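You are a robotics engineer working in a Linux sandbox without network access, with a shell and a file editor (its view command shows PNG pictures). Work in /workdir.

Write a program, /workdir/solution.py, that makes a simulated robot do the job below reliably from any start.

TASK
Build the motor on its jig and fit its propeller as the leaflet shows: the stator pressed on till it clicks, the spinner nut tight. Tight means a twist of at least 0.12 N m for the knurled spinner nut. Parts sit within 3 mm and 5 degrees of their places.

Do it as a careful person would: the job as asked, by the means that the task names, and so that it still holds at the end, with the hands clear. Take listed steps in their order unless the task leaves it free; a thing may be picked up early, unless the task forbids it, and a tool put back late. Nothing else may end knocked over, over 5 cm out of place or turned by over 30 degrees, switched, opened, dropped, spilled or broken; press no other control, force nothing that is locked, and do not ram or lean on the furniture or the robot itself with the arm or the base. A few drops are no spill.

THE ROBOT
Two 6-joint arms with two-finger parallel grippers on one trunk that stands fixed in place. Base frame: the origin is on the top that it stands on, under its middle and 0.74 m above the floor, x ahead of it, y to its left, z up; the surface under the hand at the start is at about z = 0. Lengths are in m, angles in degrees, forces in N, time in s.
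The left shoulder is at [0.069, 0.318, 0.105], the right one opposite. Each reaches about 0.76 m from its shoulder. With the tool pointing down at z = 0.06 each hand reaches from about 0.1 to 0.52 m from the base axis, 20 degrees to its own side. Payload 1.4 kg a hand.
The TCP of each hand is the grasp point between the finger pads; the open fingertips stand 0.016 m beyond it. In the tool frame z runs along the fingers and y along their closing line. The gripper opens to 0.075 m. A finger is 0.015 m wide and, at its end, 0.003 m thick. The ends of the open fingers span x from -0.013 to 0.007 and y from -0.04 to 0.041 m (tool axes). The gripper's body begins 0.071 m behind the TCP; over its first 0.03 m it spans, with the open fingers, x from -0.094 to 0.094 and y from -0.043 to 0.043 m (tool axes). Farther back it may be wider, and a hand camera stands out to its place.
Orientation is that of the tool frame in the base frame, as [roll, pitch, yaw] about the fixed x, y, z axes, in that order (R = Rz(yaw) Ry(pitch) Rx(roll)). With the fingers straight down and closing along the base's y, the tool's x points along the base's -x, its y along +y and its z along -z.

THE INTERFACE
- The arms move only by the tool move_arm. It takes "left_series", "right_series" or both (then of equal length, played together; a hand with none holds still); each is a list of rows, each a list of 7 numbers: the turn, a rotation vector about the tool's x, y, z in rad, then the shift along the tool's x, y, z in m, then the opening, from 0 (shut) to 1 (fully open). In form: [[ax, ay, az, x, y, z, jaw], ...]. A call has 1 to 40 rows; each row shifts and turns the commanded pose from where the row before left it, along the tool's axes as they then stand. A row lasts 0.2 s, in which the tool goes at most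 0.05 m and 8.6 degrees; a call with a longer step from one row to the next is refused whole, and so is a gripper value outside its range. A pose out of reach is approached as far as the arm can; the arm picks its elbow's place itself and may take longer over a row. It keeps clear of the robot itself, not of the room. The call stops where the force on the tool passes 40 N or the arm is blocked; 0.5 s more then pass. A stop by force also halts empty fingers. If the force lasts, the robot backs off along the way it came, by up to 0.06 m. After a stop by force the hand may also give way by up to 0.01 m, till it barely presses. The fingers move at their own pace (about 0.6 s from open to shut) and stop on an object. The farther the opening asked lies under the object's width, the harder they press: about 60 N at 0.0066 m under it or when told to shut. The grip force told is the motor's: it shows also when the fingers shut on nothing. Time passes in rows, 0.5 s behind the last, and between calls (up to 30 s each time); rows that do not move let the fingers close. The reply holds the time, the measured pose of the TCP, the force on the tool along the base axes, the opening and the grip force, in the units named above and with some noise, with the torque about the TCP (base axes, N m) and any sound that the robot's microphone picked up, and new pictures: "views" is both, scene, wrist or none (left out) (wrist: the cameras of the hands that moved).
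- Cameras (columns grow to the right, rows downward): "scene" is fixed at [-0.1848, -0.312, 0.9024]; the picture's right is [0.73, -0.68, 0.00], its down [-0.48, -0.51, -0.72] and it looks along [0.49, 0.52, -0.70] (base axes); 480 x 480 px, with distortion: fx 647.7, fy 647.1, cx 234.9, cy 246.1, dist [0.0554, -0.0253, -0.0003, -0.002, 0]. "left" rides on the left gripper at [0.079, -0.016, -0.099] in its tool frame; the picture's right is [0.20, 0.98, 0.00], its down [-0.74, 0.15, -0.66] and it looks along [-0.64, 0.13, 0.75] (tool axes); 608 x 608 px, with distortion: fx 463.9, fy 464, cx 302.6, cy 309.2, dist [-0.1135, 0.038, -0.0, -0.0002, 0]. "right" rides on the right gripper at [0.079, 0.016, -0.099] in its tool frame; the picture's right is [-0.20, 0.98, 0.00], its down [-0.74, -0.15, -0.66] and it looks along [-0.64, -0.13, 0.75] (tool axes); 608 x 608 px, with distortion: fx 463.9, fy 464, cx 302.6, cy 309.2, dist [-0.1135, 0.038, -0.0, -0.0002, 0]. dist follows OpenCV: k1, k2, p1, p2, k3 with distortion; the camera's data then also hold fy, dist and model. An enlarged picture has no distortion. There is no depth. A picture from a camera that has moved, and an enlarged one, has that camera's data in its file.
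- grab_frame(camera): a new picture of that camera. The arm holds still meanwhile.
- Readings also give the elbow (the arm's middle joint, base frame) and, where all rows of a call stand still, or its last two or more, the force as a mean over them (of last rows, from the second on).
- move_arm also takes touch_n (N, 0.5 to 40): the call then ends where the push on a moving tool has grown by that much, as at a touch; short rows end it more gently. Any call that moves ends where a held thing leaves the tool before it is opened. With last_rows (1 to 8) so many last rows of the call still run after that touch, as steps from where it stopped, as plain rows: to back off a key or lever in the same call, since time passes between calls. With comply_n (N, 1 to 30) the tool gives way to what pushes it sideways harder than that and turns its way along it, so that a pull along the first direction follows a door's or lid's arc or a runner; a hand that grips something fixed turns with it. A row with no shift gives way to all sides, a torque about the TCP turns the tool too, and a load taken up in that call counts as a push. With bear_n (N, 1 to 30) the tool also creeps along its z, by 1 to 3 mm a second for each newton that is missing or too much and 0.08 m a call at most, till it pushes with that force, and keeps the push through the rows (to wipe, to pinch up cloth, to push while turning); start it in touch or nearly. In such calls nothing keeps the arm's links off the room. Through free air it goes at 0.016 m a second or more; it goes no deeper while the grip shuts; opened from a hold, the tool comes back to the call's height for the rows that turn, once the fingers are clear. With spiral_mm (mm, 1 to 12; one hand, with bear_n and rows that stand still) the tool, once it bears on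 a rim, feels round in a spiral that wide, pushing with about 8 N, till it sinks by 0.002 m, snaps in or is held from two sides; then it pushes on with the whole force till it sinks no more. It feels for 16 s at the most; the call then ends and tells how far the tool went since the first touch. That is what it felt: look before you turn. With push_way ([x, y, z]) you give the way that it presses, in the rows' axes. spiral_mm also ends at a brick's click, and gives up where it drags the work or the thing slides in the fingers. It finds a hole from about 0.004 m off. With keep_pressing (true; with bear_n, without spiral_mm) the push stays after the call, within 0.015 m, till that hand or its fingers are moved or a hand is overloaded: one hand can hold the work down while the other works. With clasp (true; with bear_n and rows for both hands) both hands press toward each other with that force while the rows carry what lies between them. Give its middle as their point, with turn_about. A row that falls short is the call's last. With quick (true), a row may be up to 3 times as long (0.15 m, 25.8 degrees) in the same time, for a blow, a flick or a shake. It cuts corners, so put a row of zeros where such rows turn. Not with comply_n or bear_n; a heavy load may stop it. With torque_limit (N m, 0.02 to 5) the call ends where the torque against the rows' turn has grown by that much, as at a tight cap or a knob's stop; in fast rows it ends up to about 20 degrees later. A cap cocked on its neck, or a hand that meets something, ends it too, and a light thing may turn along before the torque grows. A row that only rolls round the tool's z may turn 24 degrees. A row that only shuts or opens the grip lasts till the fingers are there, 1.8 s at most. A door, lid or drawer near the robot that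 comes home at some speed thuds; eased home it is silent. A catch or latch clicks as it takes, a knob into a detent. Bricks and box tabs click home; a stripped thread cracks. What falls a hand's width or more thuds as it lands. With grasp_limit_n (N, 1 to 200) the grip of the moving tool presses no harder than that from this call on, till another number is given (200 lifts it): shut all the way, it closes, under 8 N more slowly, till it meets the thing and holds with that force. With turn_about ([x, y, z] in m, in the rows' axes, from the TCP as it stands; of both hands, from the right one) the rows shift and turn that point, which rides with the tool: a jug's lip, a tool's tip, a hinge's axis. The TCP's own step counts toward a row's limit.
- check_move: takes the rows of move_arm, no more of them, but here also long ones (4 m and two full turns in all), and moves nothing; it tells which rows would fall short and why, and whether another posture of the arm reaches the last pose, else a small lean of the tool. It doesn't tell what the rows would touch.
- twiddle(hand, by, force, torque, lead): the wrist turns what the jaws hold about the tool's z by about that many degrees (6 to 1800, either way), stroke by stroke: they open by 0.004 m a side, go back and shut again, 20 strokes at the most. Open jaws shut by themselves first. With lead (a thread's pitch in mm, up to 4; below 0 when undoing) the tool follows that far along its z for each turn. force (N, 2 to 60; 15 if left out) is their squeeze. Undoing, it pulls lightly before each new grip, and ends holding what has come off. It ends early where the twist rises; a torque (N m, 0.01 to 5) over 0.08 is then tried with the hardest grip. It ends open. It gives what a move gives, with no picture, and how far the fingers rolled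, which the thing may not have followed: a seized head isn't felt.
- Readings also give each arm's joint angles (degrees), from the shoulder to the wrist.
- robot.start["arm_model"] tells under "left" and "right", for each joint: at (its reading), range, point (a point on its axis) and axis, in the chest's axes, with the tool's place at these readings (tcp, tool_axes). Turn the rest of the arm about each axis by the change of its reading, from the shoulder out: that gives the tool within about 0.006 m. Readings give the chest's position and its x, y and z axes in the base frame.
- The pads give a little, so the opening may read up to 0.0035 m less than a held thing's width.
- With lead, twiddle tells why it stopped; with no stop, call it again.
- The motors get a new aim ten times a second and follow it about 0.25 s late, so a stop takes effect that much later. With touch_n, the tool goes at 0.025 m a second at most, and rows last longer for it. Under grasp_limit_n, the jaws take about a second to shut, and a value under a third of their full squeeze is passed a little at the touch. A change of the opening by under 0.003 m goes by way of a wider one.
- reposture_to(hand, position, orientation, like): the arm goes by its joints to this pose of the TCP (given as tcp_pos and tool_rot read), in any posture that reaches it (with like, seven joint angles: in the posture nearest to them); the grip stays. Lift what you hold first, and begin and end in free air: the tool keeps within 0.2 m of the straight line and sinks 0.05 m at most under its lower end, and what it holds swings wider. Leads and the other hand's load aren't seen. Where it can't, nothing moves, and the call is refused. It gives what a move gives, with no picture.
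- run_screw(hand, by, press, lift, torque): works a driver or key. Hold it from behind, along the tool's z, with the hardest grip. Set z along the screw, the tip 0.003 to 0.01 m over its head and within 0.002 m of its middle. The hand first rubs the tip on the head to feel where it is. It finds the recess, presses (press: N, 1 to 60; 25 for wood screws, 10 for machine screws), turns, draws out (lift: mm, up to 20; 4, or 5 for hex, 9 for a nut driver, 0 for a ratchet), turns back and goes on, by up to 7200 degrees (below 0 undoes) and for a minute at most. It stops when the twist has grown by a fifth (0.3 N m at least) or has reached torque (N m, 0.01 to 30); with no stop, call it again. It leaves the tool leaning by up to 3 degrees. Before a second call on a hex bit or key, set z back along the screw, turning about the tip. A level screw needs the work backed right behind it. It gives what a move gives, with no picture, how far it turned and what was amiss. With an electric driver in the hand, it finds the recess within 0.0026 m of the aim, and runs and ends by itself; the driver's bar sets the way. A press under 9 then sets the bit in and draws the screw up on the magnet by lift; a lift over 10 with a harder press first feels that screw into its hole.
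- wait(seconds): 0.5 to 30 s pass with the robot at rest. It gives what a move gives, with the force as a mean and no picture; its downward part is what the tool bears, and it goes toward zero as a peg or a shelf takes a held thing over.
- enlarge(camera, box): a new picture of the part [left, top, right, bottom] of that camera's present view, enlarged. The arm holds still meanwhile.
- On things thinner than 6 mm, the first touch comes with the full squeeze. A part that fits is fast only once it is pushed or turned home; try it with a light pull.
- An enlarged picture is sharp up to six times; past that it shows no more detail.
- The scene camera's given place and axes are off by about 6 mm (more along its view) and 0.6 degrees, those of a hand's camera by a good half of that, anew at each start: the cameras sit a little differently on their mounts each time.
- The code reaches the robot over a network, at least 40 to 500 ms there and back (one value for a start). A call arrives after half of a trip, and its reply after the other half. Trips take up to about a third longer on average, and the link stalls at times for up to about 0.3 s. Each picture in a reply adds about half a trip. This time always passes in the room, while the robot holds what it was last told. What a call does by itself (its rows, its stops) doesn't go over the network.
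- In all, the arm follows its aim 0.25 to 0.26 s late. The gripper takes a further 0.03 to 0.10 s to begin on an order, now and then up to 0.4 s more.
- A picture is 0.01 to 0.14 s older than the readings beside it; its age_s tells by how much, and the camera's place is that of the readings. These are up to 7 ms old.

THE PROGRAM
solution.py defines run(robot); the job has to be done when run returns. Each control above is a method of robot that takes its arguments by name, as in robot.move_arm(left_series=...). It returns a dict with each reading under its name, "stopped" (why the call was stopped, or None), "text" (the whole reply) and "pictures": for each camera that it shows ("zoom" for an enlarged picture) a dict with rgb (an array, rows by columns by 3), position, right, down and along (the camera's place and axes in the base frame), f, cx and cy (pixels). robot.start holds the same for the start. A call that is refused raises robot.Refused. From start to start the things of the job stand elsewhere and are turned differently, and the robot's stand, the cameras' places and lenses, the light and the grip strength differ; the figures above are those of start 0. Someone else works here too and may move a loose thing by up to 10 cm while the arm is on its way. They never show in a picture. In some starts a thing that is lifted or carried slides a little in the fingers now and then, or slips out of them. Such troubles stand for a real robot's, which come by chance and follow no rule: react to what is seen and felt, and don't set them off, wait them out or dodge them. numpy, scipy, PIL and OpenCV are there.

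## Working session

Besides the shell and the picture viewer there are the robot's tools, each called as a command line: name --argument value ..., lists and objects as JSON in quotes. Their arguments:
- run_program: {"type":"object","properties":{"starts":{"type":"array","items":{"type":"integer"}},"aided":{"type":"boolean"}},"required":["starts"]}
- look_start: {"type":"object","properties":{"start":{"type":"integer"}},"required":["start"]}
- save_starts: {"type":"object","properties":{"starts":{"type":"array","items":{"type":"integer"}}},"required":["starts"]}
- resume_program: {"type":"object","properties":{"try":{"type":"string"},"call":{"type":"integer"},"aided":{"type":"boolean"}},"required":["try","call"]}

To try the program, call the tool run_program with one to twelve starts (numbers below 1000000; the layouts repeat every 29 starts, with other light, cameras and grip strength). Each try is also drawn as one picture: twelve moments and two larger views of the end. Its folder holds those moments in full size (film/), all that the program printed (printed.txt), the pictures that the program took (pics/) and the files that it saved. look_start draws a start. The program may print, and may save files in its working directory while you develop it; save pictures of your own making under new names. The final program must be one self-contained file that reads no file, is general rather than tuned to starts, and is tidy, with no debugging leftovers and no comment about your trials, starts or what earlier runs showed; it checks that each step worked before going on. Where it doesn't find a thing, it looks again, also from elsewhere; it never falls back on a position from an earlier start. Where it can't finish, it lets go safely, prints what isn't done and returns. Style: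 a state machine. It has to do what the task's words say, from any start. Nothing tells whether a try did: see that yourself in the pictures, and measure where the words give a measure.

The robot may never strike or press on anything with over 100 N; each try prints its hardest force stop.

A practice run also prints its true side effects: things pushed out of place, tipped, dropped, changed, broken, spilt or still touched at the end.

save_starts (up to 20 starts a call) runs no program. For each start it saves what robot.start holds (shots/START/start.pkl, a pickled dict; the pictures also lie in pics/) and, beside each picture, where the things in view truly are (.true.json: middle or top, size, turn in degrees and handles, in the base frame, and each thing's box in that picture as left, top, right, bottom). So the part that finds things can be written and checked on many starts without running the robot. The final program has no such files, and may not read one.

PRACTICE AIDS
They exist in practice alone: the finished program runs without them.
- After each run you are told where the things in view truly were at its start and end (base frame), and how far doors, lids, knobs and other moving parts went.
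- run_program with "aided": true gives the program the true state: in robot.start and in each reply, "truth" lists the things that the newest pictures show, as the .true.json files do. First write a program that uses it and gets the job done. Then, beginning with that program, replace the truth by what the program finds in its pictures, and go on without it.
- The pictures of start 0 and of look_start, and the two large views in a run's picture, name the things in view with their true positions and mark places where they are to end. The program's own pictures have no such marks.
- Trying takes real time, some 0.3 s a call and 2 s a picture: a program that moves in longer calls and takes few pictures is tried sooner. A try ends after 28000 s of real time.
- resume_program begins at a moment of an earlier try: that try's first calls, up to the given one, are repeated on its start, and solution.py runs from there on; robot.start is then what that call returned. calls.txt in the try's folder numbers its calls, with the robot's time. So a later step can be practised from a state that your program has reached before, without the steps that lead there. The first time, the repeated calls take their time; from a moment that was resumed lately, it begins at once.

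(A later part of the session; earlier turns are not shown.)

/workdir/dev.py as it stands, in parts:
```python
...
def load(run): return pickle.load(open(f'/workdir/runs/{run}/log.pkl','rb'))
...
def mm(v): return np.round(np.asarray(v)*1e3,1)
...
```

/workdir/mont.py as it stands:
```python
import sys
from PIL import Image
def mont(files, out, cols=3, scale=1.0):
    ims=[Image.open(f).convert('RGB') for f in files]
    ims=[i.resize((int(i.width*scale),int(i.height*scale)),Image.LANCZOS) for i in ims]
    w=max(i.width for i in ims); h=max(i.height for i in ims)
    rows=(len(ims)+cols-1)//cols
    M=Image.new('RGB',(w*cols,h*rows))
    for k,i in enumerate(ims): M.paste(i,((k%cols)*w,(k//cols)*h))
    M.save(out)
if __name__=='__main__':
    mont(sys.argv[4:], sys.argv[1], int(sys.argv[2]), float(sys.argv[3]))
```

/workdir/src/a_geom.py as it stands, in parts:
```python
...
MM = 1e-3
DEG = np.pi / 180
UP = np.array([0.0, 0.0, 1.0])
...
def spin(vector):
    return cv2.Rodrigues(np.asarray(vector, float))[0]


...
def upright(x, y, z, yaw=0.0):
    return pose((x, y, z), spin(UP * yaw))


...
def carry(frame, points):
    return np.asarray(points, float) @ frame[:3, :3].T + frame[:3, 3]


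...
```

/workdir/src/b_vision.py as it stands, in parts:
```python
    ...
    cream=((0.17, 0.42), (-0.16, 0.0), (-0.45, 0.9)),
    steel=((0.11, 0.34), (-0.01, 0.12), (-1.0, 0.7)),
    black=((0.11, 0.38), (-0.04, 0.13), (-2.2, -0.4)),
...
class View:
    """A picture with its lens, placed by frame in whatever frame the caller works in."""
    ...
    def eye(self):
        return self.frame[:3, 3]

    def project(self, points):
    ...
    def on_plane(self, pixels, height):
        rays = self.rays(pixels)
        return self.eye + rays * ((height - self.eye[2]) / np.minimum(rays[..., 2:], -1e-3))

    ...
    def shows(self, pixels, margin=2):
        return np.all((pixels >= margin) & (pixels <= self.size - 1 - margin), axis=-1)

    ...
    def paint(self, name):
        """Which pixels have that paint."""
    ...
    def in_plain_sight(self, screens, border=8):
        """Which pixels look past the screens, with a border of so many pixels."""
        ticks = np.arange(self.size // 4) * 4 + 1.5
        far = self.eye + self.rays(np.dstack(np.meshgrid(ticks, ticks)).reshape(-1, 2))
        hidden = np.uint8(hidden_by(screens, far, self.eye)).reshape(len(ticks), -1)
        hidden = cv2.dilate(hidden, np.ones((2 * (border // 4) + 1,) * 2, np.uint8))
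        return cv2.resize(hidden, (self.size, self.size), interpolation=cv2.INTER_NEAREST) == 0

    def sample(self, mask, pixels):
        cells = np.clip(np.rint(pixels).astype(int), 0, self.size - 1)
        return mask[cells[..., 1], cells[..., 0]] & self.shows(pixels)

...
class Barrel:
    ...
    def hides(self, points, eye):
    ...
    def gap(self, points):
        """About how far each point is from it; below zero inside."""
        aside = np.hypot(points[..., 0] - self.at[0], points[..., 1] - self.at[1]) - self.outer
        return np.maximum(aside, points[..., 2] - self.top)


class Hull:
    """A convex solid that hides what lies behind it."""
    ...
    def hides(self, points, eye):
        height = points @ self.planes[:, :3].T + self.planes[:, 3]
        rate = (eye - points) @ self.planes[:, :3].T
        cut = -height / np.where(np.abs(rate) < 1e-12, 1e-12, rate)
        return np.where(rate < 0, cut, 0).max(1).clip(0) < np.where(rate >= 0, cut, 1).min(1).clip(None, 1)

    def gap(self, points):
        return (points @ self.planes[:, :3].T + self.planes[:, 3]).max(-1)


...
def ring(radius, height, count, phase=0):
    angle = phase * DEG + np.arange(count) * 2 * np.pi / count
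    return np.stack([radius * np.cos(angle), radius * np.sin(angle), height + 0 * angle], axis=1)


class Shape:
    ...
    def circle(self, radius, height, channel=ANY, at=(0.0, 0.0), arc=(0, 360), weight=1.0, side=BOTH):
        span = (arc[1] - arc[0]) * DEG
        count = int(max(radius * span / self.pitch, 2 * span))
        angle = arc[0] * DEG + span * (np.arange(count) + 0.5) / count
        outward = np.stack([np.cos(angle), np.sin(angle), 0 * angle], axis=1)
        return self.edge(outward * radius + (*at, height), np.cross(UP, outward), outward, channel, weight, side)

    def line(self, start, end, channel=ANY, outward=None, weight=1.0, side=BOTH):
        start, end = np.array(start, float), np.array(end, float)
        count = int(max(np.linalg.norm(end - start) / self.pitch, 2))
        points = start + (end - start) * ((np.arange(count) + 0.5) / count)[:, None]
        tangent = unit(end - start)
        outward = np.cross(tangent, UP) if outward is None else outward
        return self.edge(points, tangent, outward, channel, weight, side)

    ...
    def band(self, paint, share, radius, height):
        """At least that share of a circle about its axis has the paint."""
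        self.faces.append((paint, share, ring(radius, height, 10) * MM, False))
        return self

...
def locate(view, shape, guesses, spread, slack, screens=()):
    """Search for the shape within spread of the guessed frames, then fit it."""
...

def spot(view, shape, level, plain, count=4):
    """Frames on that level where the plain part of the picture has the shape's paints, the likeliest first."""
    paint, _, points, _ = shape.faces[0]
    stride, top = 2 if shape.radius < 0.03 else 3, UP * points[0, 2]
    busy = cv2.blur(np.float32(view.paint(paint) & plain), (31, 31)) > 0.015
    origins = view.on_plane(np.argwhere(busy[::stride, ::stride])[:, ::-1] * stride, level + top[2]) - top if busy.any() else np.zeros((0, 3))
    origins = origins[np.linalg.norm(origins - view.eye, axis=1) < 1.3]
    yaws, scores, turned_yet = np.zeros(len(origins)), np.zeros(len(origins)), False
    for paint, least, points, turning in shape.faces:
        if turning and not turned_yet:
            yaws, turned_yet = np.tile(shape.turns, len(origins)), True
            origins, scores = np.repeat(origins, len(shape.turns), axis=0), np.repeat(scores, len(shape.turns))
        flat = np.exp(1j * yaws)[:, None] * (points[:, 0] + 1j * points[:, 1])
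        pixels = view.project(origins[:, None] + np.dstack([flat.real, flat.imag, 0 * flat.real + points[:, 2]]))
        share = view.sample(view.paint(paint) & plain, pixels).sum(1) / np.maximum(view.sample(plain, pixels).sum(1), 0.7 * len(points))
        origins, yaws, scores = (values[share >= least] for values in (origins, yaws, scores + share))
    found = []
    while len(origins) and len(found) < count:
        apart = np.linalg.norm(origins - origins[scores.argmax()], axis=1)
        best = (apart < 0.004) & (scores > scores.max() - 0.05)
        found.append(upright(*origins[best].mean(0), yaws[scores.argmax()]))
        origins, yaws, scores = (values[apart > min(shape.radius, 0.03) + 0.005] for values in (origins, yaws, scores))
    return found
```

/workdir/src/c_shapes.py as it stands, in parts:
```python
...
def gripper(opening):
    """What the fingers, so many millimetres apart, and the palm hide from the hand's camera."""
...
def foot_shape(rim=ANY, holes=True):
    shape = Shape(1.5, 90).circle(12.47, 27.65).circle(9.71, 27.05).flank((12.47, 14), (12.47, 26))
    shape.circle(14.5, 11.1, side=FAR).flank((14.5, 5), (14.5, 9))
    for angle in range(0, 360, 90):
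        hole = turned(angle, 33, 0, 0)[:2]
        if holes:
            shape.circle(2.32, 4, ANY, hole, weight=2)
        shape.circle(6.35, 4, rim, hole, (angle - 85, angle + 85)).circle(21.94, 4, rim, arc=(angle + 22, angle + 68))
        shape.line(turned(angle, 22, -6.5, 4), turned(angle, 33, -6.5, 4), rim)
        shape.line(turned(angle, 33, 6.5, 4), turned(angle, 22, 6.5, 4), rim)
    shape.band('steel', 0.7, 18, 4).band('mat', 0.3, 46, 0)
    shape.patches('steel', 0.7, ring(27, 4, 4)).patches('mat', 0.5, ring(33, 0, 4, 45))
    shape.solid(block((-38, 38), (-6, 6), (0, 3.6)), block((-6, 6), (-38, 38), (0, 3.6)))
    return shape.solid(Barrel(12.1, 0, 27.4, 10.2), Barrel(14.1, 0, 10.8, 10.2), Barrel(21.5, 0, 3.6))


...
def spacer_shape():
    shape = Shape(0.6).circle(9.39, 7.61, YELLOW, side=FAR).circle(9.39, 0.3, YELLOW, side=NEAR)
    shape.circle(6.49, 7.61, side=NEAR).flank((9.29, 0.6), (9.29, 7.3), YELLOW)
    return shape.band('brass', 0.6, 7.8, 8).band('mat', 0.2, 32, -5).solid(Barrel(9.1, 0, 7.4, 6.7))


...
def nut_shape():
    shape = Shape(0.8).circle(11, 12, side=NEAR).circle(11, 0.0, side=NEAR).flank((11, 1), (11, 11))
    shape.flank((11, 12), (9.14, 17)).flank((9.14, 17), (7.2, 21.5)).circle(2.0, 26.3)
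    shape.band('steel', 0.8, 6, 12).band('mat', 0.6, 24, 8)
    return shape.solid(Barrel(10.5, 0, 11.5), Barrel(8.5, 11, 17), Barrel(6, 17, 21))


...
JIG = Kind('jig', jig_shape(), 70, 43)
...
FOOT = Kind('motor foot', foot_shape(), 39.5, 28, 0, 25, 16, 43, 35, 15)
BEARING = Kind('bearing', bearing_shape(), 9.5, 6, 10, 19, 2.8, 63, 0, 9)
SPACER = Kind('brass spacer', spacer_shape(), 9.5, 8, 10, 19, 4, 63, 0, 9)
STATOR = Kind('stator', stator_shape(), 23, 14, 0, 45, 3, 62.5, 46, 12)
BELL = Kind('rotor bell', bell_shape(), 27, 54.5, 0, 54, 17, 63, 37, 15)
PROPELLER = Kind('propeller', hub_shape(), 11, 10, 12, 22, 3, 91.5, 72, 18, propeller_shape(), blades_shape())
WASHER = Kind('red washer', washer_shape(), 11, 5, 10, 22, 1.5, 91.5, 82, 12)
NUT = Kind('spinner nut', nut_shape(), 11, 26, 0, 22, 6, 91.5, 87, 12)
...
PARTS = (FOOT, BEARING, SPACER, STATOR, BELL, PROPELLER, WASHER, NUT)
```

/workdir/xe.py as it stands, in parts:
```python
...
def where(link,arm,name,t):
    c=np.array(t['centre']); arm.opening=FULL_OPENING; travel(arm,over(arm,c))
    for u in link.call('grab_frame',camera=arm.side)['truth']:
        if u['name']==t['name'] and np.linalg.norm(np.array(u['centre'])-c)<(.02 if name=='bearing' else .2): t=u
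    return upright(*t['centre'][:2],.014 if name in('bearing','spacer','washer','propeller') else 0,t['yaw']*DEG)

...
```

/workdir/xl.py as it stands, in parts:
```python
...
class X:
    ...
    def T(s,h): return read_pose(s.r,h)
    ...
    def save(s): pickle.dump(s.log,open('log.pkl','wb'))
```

View /workdir/v/a.png

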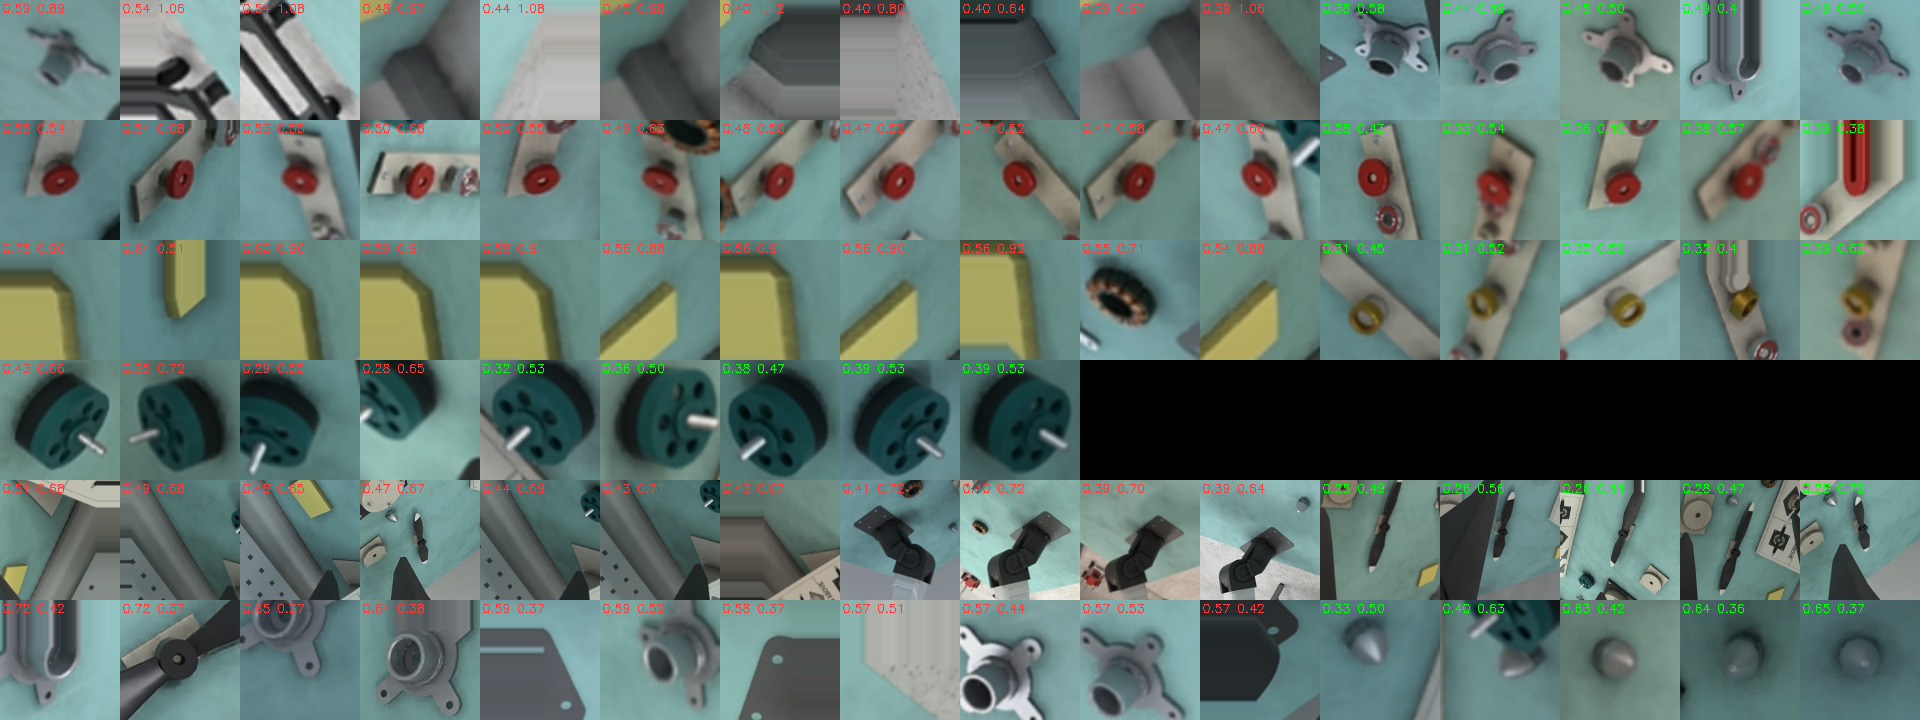

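```bash
cd /workdir && python3 - <<'E'
s=open('src/b_vision.py').read()
s=s.replace('''    steel=((0.11''','''    backdrop=((-0.09, 0.42), (-0.16, 0.05), (-0.6, 0.9)),
    steel=((0.11''')
s=s.replace('''def spot(view, shape, level, plain, count=4):''','''def spot(view, shape, level, plain, farthest, count=3):''')
s=s.replace('''    origins = view.on_plane(np.argwhere(busy[::stride, ::stride])[:, ::-1] * stride, level + top[2]) - top if busy.any() else np.zeros((0, 3))
    origins = origins[np.linalg.norm(origins - view.eye, axis=1) < 1.3]
''','''    if not busy[::stride, ::stride].any():
        return []
    origins = view.on_plane(np.argwhere(busy[::stride, ::stride])[:, ::-1] * stride, level + top[2]) - top
    origins = origins[np.linalg.norm(origins - view.eye, axis=1) < farthest]
''')
open('src/b_vision.py','w').write(s)
s=open('src/c_shapes.py').read()
s=s.replace(".band('mat', 0.3, 46, 0)",".band('mat', 0.5, 46, 0)")
s=s.replace("shape.band('brass', 0.6, 7.8, 8)","shape.band('brass', 0.5, 7.8, 8).band('backdrop', 0.5, 16, 4)")
s=s.replace(".band('mat', 0.6, 24, 8)",".band('mat', 0.75, 24, 8).band('mat', 0.6, 32, 8)")
s=s.replace("shape.band('steel', 0.8, 6, 12)","shape.band('steel', 0.7, 6, 12)")
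open('src/c_shapes.py','w').write(s)
E
cat > src/e_bench.py <<'E'


# ---------------------------------------------------------------- the bench

CELL = 0.005
CELLS = np.dstack([*np.meshgrid(np.arange(-0.4, 1.0, CELL), np.arange(-1.1, 1.1, CELL), indexing='ij'), np.zeros((280, 440))])
COARSE = CELLS[3::6, 3::6].reshape(-1, 3)
BASES = {'left': np.array([0.06, 0.3, 0.105]), 'right': np.array([0.06, -0.3, 0.105])}
MAST = Hull([*ring(58, 0, 8), *ring(58, 95, 8), *(ring(34, 600, 8) - (170, 0, 0))])
LEAFLET_WIDTH, LEAFLET_PROFILE = 0.42, ((0, 0), (0.141, 0.265), (0.193, 0))


def cell_of(points):
    """Where the points lie in the maps of the bench."""
    index = np.clip(np.rint((points[..., :2] - CELLS[0, 0, :2]) / CELL).astype(int), 0, np.array(CELLS.shape[:2]) - 1)
    return index[..., 0], index[..., 1]


def apart(a, b):
    """The distance between points as seen from above."""
    return np.linalg.norm(a[..., :2] - b[..., :2], axis=-1)


class Sighting:
    def __init__(self, kind, frame, merit):
        self.kind, self.frame, self.merit = kind, frame, merit

    @property
    def place(self):
        return self.frame[:3, 3]


class Bench:
    """What the pictures have told about the bench: bare mat, the leaflet, and where things lie."""

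    def __init__(self):
        self.weight, self.mat, self.paper = np.zeros((3, *CELLS.shape[:2]))
        self.bare = np.zeros(CELLS.shape[:2], bool)
        self.searched = np.zeros(len(COARSE))
        self.sightings, self.mistakes, self.leaflet = [], [], None
        self.fence = self.trace_fence()

    def digest(self, view, screens, kinds, farthest=0.62):
        plain = view.in_plain_sight(screens)
        self.map_ground(view, plain)
        self.searched += (1 - self.searched) * 0.8 * self.coverage(view, view.in_plain_sight(screens, 32))
        for kind in kinds:
            for guess in spot(view, kind.outline, kind.level, plain, farthest):
                if not self.behind_leaflet(guess[None, :3, 3], view.eye)[0]:
                    self.examine(view, screens, kind, guess)

    def examine(self, view, screens, kind, guess):
        shape = kind.outline
        told = any(turning for *_, turning in shape.faces)
        turns = np.array([-1, 0, 1]) * shape.turns[1] if told else shape.turns
        slack = (0.008, 0.008, 0.003, 0.02, 0.02, 0.08 if shape.symmetry else 0.001)
        frame, support, share = locate(view, shape, [guess @ upright(0, 0, 0, turn) for turn in turns],
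                                       0.003 + shape.radius / 10, slack, screens)
        if support * min(1.0, share / 0.7) > 0.42:
            self.note(Sighting(kind, frame, support - 0.3 * np.linalg.norm(view.eye - frame[:3, 3])))

    def note(self, new):
        """Keep a sighting unless a better one, or a mistake, lies at the same place."""
        rivals = [old for old in self.sightings if apart(old.place, new.place) < (0.03 if old.kind is new.kind else 0.012)]
        mistakes = [old for old in self.mistakes if old.kind is new.kind and apart(old.place, new.place) < 0.03]
        if all(old.merit < new.merit for old in rivals + mistakes):
            self.sightings = [old for old in self.sightings if old not in rivals] + [new]

    def best(self, kind):
        return max((seen for seen in self.sightings if seen.kind is kind), key=lambda seen: seen.merit, default=None)

    def drop(self, sighting):
        self.sightings = [seen for seen in self.sightings if seen is not sighting]

    # -- the ground

    def map_ground(self, view, plain):
        pixels, sight = view.project(CELLS), view.eye - CELLS
        distance = np.linalg.norm(sight, axis=-1)
        weight = view.sample(plain, pixels) * (sight @ view.frame[:3, 2] < -0.5 * distance) * view.eye[2] / distance ** 3
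        mat = view.sample(view.paint('mat'), pixels)
        self.weight += weight
        self.mat += weight * mat
        self.paper += weight * view.sample(view.paint('cream'), pixels)
        self.bare = np.where(weight > 8, mat, self.bare | (mat & (weight > 0.2)))
        self.fence = self.trace_fence()

    def trace_fence(self):
        """The room over the bench as far as it has been seen, and between the arms."""
        solid = cv2.erode(np.uint8(self.mat > 0.5 * self.weight), np.ones((7, 7), np.uint8))
        corners = [*CELLS[::3, ::3][solid[::3, ::3] > 0], *product((0.0, 0.4), (-0.3, 0.3), (0.0,))]
        return ConvexHull(np.array(corners)[:, :2]).equations

    def beyond_fence(self, points):
        return (points[..., :2] @ self.fence[:, :2].T + self.fence[:, 2]).max(-1)

    def room(self):
        """For each cell, how far it is to the nearest place that is not known to be bare mat."""
        bare = cv2.morphologyEx(np.uint8(self.bare), cv2.MORPH_CLOSE, np.ones((2, 2), np.uint8))
        room = cv2.distanceTransform(bare, cv2.DIST_L2, 5) * CELL
        for seen in self.sightings:
            room = np.minimum(room, apart(CELLS, seen.place) - seen.kind.radius)
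        return room

    def coverage(self, view, plain):
        """How well a view shows each of the coarse cells."""
        sight = view.eye - COARSE
        distance = np.linalg.norm(sight, axis=1)
        shown = view.sample(plain, view.project(COARSE)) & view.shows(view.project(COARSE), 28)
        shown &= (sight @ view.frame[:3, 2] < -0.5 * distance) & (distance < 0.62)
        shown[shown] = ~(self.behind_leaflet(COARSE[shown], view.eye) | MAST.hides(COARSE[shown], view.eye))
        return shown * np.clip((0.66 - distance) / 0.2, 0, 1)

    # -- the leaflet

    def behind_leaflet(self, points, eye):
        return self.leaflet.hides(points, eye) if self.leaflet else np.zeros(len(points), bool)

    def find_leaflet(self, jig):
        """Look in the maps for its lower edge, with mat before it and at its ends and paper behind it."""
        mat, paper = (cv2.blur(share / (self.weight + 0.05), (3, 3)) for share in (self.mat, self.paper))
        near = [cv2.dilate(np.uint8(share > 0.5), np.ones((7, 7), np.uint8)) > 0 for share in (mat, paper)]
        middles = CELLS[::2, ::2][(near[0] & near[1] & (apart(CELLS, jig) < 0.5))[::2, ::2]]
        if not len(middles):
            return False
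        along = np.linspace(-0.47, 0.47, 15) * LEAFLET_WIDTH
        before = np.array([(-0.015, y, 0) for y in along])
        behind = np.array([(x, y, 0) for x in (0.015, 0.04) for y in along])
        beside = np.array([(0.008, side * (LEAFLET_WIDTH / 2 + y), 0) for side in (-1, 1) for y in (0.012, 0.03, 0.05)])
        yaws, scores = np.arange(-100, 101, 2) * DEG, []
        for yaw in yaws:
            front, back, ends = (cell_of(middles[:, None] + points @ spin(UP * yaw).T) for points in (before, behind, beside))
            scores.append(mat[front].mean(1) * (paper - mat)[back].mean(1) + 0.1 * (mat - paper)[ends].mean(1))
        scores = np.array(scores)
        if scores.max() < 0.4:
            return False
        corners = [(x, side * LEAFLET_WIDTH / 2, z) for x, z in LEAFLET_PROFILE for side in (-1, 1)]
        likely = [carry(upright(*middles[k], yaws[row]), corners) for row, k in np.argwhere(scores > scores.max() - 0.012)]
        self.leaflet = Hull(np.vstack(likely) / MM)
        self.sightings = [seen for seen in self.sightings if self.leaflet.gap(seen.place) > -0.01 or seen.place[2] < 0]
        self.dbg=(scores.max(),len(likely),likely[0])
        return True
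E
cat > t27.py <<'E'
exec(open('/workdir/dev.py').read()); exec(open('/workdir/src/e_bench.py').read())
S=pickle.load(open('v/survey2.pkl','rb')); G=gripper(75)
N={'motor foot':FOOT,'ball bearing':BEARING,'brass spacer':SPACER,'copper wound stator':STATOR,'rotor bell':BELL,'black propeller':PROPELLER,'red washer':WASHER,'knurled spinner nut':NUT}
for s in map(int,sys.argv[1:]):
    JT,D=S[s]; T={(JIG,tuple(JT[:3,3]))}; B=Bench(); t0=time.time()
    v=View(pickle.load(open(f'shots/{s}/start.pkl','rb'))['pictures']['scene']); B.digest(v,[],[JIG],1.4); j=B.best(JIG)
    print(s,'scene: jig',j and (mm(j.place-JT[:3,3]),round(j.merit,2)),'leaflet',B.find_leaflet(JT[:3,3]) and B.dbg[:2])
    for d in D:
        for t in d['truth'] or []:
            if t['name'] in N: T.add((N[t['name']],tuple(t['centre'])))
    for i,d in enumerate(D):
        if d['tag']=='J': continue
        B.digest(View(d['pic'],d['tool']@d['mount']),[(G,d['tool'])],(JIG,)+PARTS)
    t1=time.time(); ok=B.find_leaflet(JT[:3,3]); print('  leaflet',ok and B.dbg[:2],round(t1-t0,1),round(time.time()-t1,2))
    print('  ',' '.join(f"{x.kind.name.split()[-1]}:{x.merit:.2f}/{min([np.hypot(*(np.array(c)-x.place)[:2]) for k,c in T if k is x.kind]+[9])*1e3:.0f}" for x in sorted(B.sightings,key=lambda x:(x.kind.name,-x.merit))))
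    im=np.uint8(np.dstack([B.paper/(B.weight+.05),B.mat/(B.weight+.05),B.bare*.6])*255).copy(); px=lambda p:tuple(int(c) for c in cell_of(np.array(p))[::-1])
    if ok:
        for a,b in((0,1),(4,5),(0,4),(1,5)): cv2.line(im,px(B.dbg[2][a]),px(B.dbg[2][b]),(255,255,255))
    im[np.abs(B.beyond_fence(CELLS))<.003]=(255,0,255)
    for x in B.sightings: cv2.circle(im,px(x.place),3,(255,255,0))
    Image.fromarray(im[::-1,::-1]).save(f'v/m{s:02d}.png')
E
rm -f v/m??.png; (python3 t27.py 0 1 2 3 4 > v/o1.txt 2>&1 & python3 t27.py 8 10 13 14 15 19 > v/o2.txt 2>&1; wait); cat v/o1.txt v/o2.txt; python3 mont.py v/a.png 4 1 v/m??.png
```

```text
0 scene: jig (array([-4.4, -0.3, -0.5]), np.float64(0.48)) leaflet (np.float64(0.7869430868784383), 1)
  leaflet (np.float64(0.9252292067202413), 2) 8.8 0.13
   bearing:0.53/9 bearing:0.52/3 spacer:0.68/5 spacer:0.28/800 jig:0.79/3 foot:0.60/9 propeller:0.64/5 washer:0.70/7 bell:0.66/7 nut:0.69/2 nut:0.34/596 nut:0.30/73 nut:0.29/594 nut:0.27/629 stator:0.67/2
1 scene: jig (array([ -9.1, -18.2,  -0.6]), np.float64(0.47)) leaflet (np.float64(0.754104070910002), 1)
  leaflet (np.float64(0.8244875956587354), 3) 11.8 0.15
   bearing:0.65/2 bearing:0.55/14 spacer:0.76/12 spacer:0.30/796 spacer:0.29/735 jig:0.74/6 foot:0.64/3 propeller:0.66/7 washer:0.81/9 bell:0.76/4 nut:0.66/17 nut:0.38/536 nut:0.33/398 nut:0.28/160 stator:0.62/12
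2 scene: jig (array([ 6.4, 12.1,  0.8]), np.float64(0.21)) leaflet (np.float64(0.4228446721769973), 5)
  leaflet (np.float64(0.9132419313265132), 1) 10.2 0.12
   bearing:0.54/6 bearing:0.48/1 spacer:0.66/2 spacer:0.28/735 jig:0.74/1 foot:0.69/1 propeller:0.64/4 washer:0.60/8 bell:0.61/5 nut:0.70/16 nut:0.41/234 nut:0.33/175 nut:0.29/310 nut:0.27/156 stator:0.56/13
3 scene: jig (array([ 13. , -20.8,   2.2]), np.float64(0.52)) leaflet False
  leaflet (np.float64(0.7942284593954799), 1) 10.5 0.12
   bearing:0.60/7 bearing:0.54/10 spacer:0.76/6 spacer:0.27/761 spacer:0.26/799 spacer:0.25/291 jig:0.82/3 foot:0.72/9 propeller:0.65/6 washer:0.71/8 bell:0.68/2 nut:0.67/1 nut:0.44/402 nut:0.37/420 nut:0.37/145 nut:0.35/381 nut:0.31/429 stator:0.55/13
4 scene: jig (array([6.9, 5.3, 2.1]), np.float64(0.54)) leaflet (np.float64(0.751191024718646), 2)
  leaflet (np.float64(0.831219648165388), 2) 11.4 0.11
   bearing:0.57/9 bearing:0.39/6 spacer:0.75/4 spacer:0.27/748 jig:0.74/3 foot:0.75/3 propeller:0.55/4 washer:0.69/5 bell:0.61/8 nut:0.71/10 nut:0.41/288 nut:0.35/79 nut:0.32/265 nut:0.30/260 stator:0.67/3
8 scene: jig (array([ 5.8, -0.6, -0. ]), np.float64(0.44)) leaflet (np.float64(0.6976165782002147), 1)
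  leaflet (np.float64(0.8884265177537765), 2) 10.9 0.12
   bearing:0.58/10 bearing:0.52/7 bearing:0.38/56 bearing:0.27/287 spacer:0.67/5 jig:0.72/2 foot:0.77/2 propeller:0.56/5 washer:0.68/3 bell:0.44/10 bell:0.25/52 nut:0.56/19 nut:0.54/656 nut:0.46/623 nut:0.38/335 nut:0.33/643 nut:0.31/473 nut:0.31/600 stator:0.63/2
10 scene: jig (array([ 5.4, 16.3, -0.8]), np.float64(0.54)) leaflet (np.float64(0.7400882524760476), 2)
  leaflet (np.float64(0.9208760987686996), 2) 10.9 0.14
   bearing:0.61/5 bearing:0.52/4 bearing:0.33/46 spacer:0.56/3 jig:0.79/1 foot:0.70/1 propeller:0.63/2 washer:0.77/9 bell:0.75/1 nut:0.68/6 nut:0.37/296 nut:0.34/459 nut:0.33/457 nut:0.31/312 nut:0.29/496 stator:0.62/1
13 scene: jig (array([-7.4, -3.5, -1.8]), np.float64(0.46)) leaflet (np.float64(0.5649294886096378), 3)
  leaflet (np.float64(0.8803520906638882), 2) 12.8 0.15
   bearing:0.52/6 bearing:0.48/4 bearing:0.28/66 spacer:0.64/9 jig:0.74/5 foot:0.57/12 washer:0.71/8 bell:0.66/8 nut:0.68/8 nut:0.61/244 nut:0.42/436 nut:0.28/235 stator:0.69/11
14 scene: jig (array([ -4.5, -14.3,  -1.1]), np.float64(0.5)) leaflet (np.float64(0.7766495970299249), 1)
  leaflet (np.float64(0.87611597674479), 2) 10.9 0.13
   bearing:0.60/3 bearing:0.39/7 spacer:0.76/2 spacer:0.26/744 jig:0.75/3 foot:0.77/3 propeller:0.56/4 washer:0.67/2 bell:0.72/4 nut:0.68/11 nut:0.45/421 nut:0.37/62 nut:0.37/367 nut:0.35/486 stator:0.54/4
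15 scene: jig (array([16.1, 12. ,  0.6]), np.float64(0.49)) leaflet (np.float64(0.7572971898387303), 3)
  leaflet (np.float64(0.9087749172315094), 2) 11.0 0.12
   bearing:0.63/7 bearing:0.54/8 bearing:0.25/295 spacer:0.72/10 spacer:0.49/801 spacer:0.31/744 jig:0.70/2 foot:0.69/7 propeller:0.63/3 washer:0.55/1 bell:0.76/4 nut:0.70/10 nut:0.42/419 nut:0.41/405 nut:0.38/453 nut:0.28/95 stator:0.63/3
19 scene: jig (array([10.4, -2.9, -1.9]), np.float64(0.53)) leaflet False
  leaflet (np.float64(0.8981879029072396), 3) 9.6 0.12
   bearing:0.60/6 bearing:0.54/8 spacer:0.68/9 spacer:0.28/764 jig:0.83/1 foot:0.53/4 propeller:0.61/6 washer:0.43/5 bell:0.67/2 nut:0.69/5 nut:0.35/222 nut:0.34/167 nut:0.31/583 nut:0.29/614 nut:0.29/579 stator:0.74/3
```

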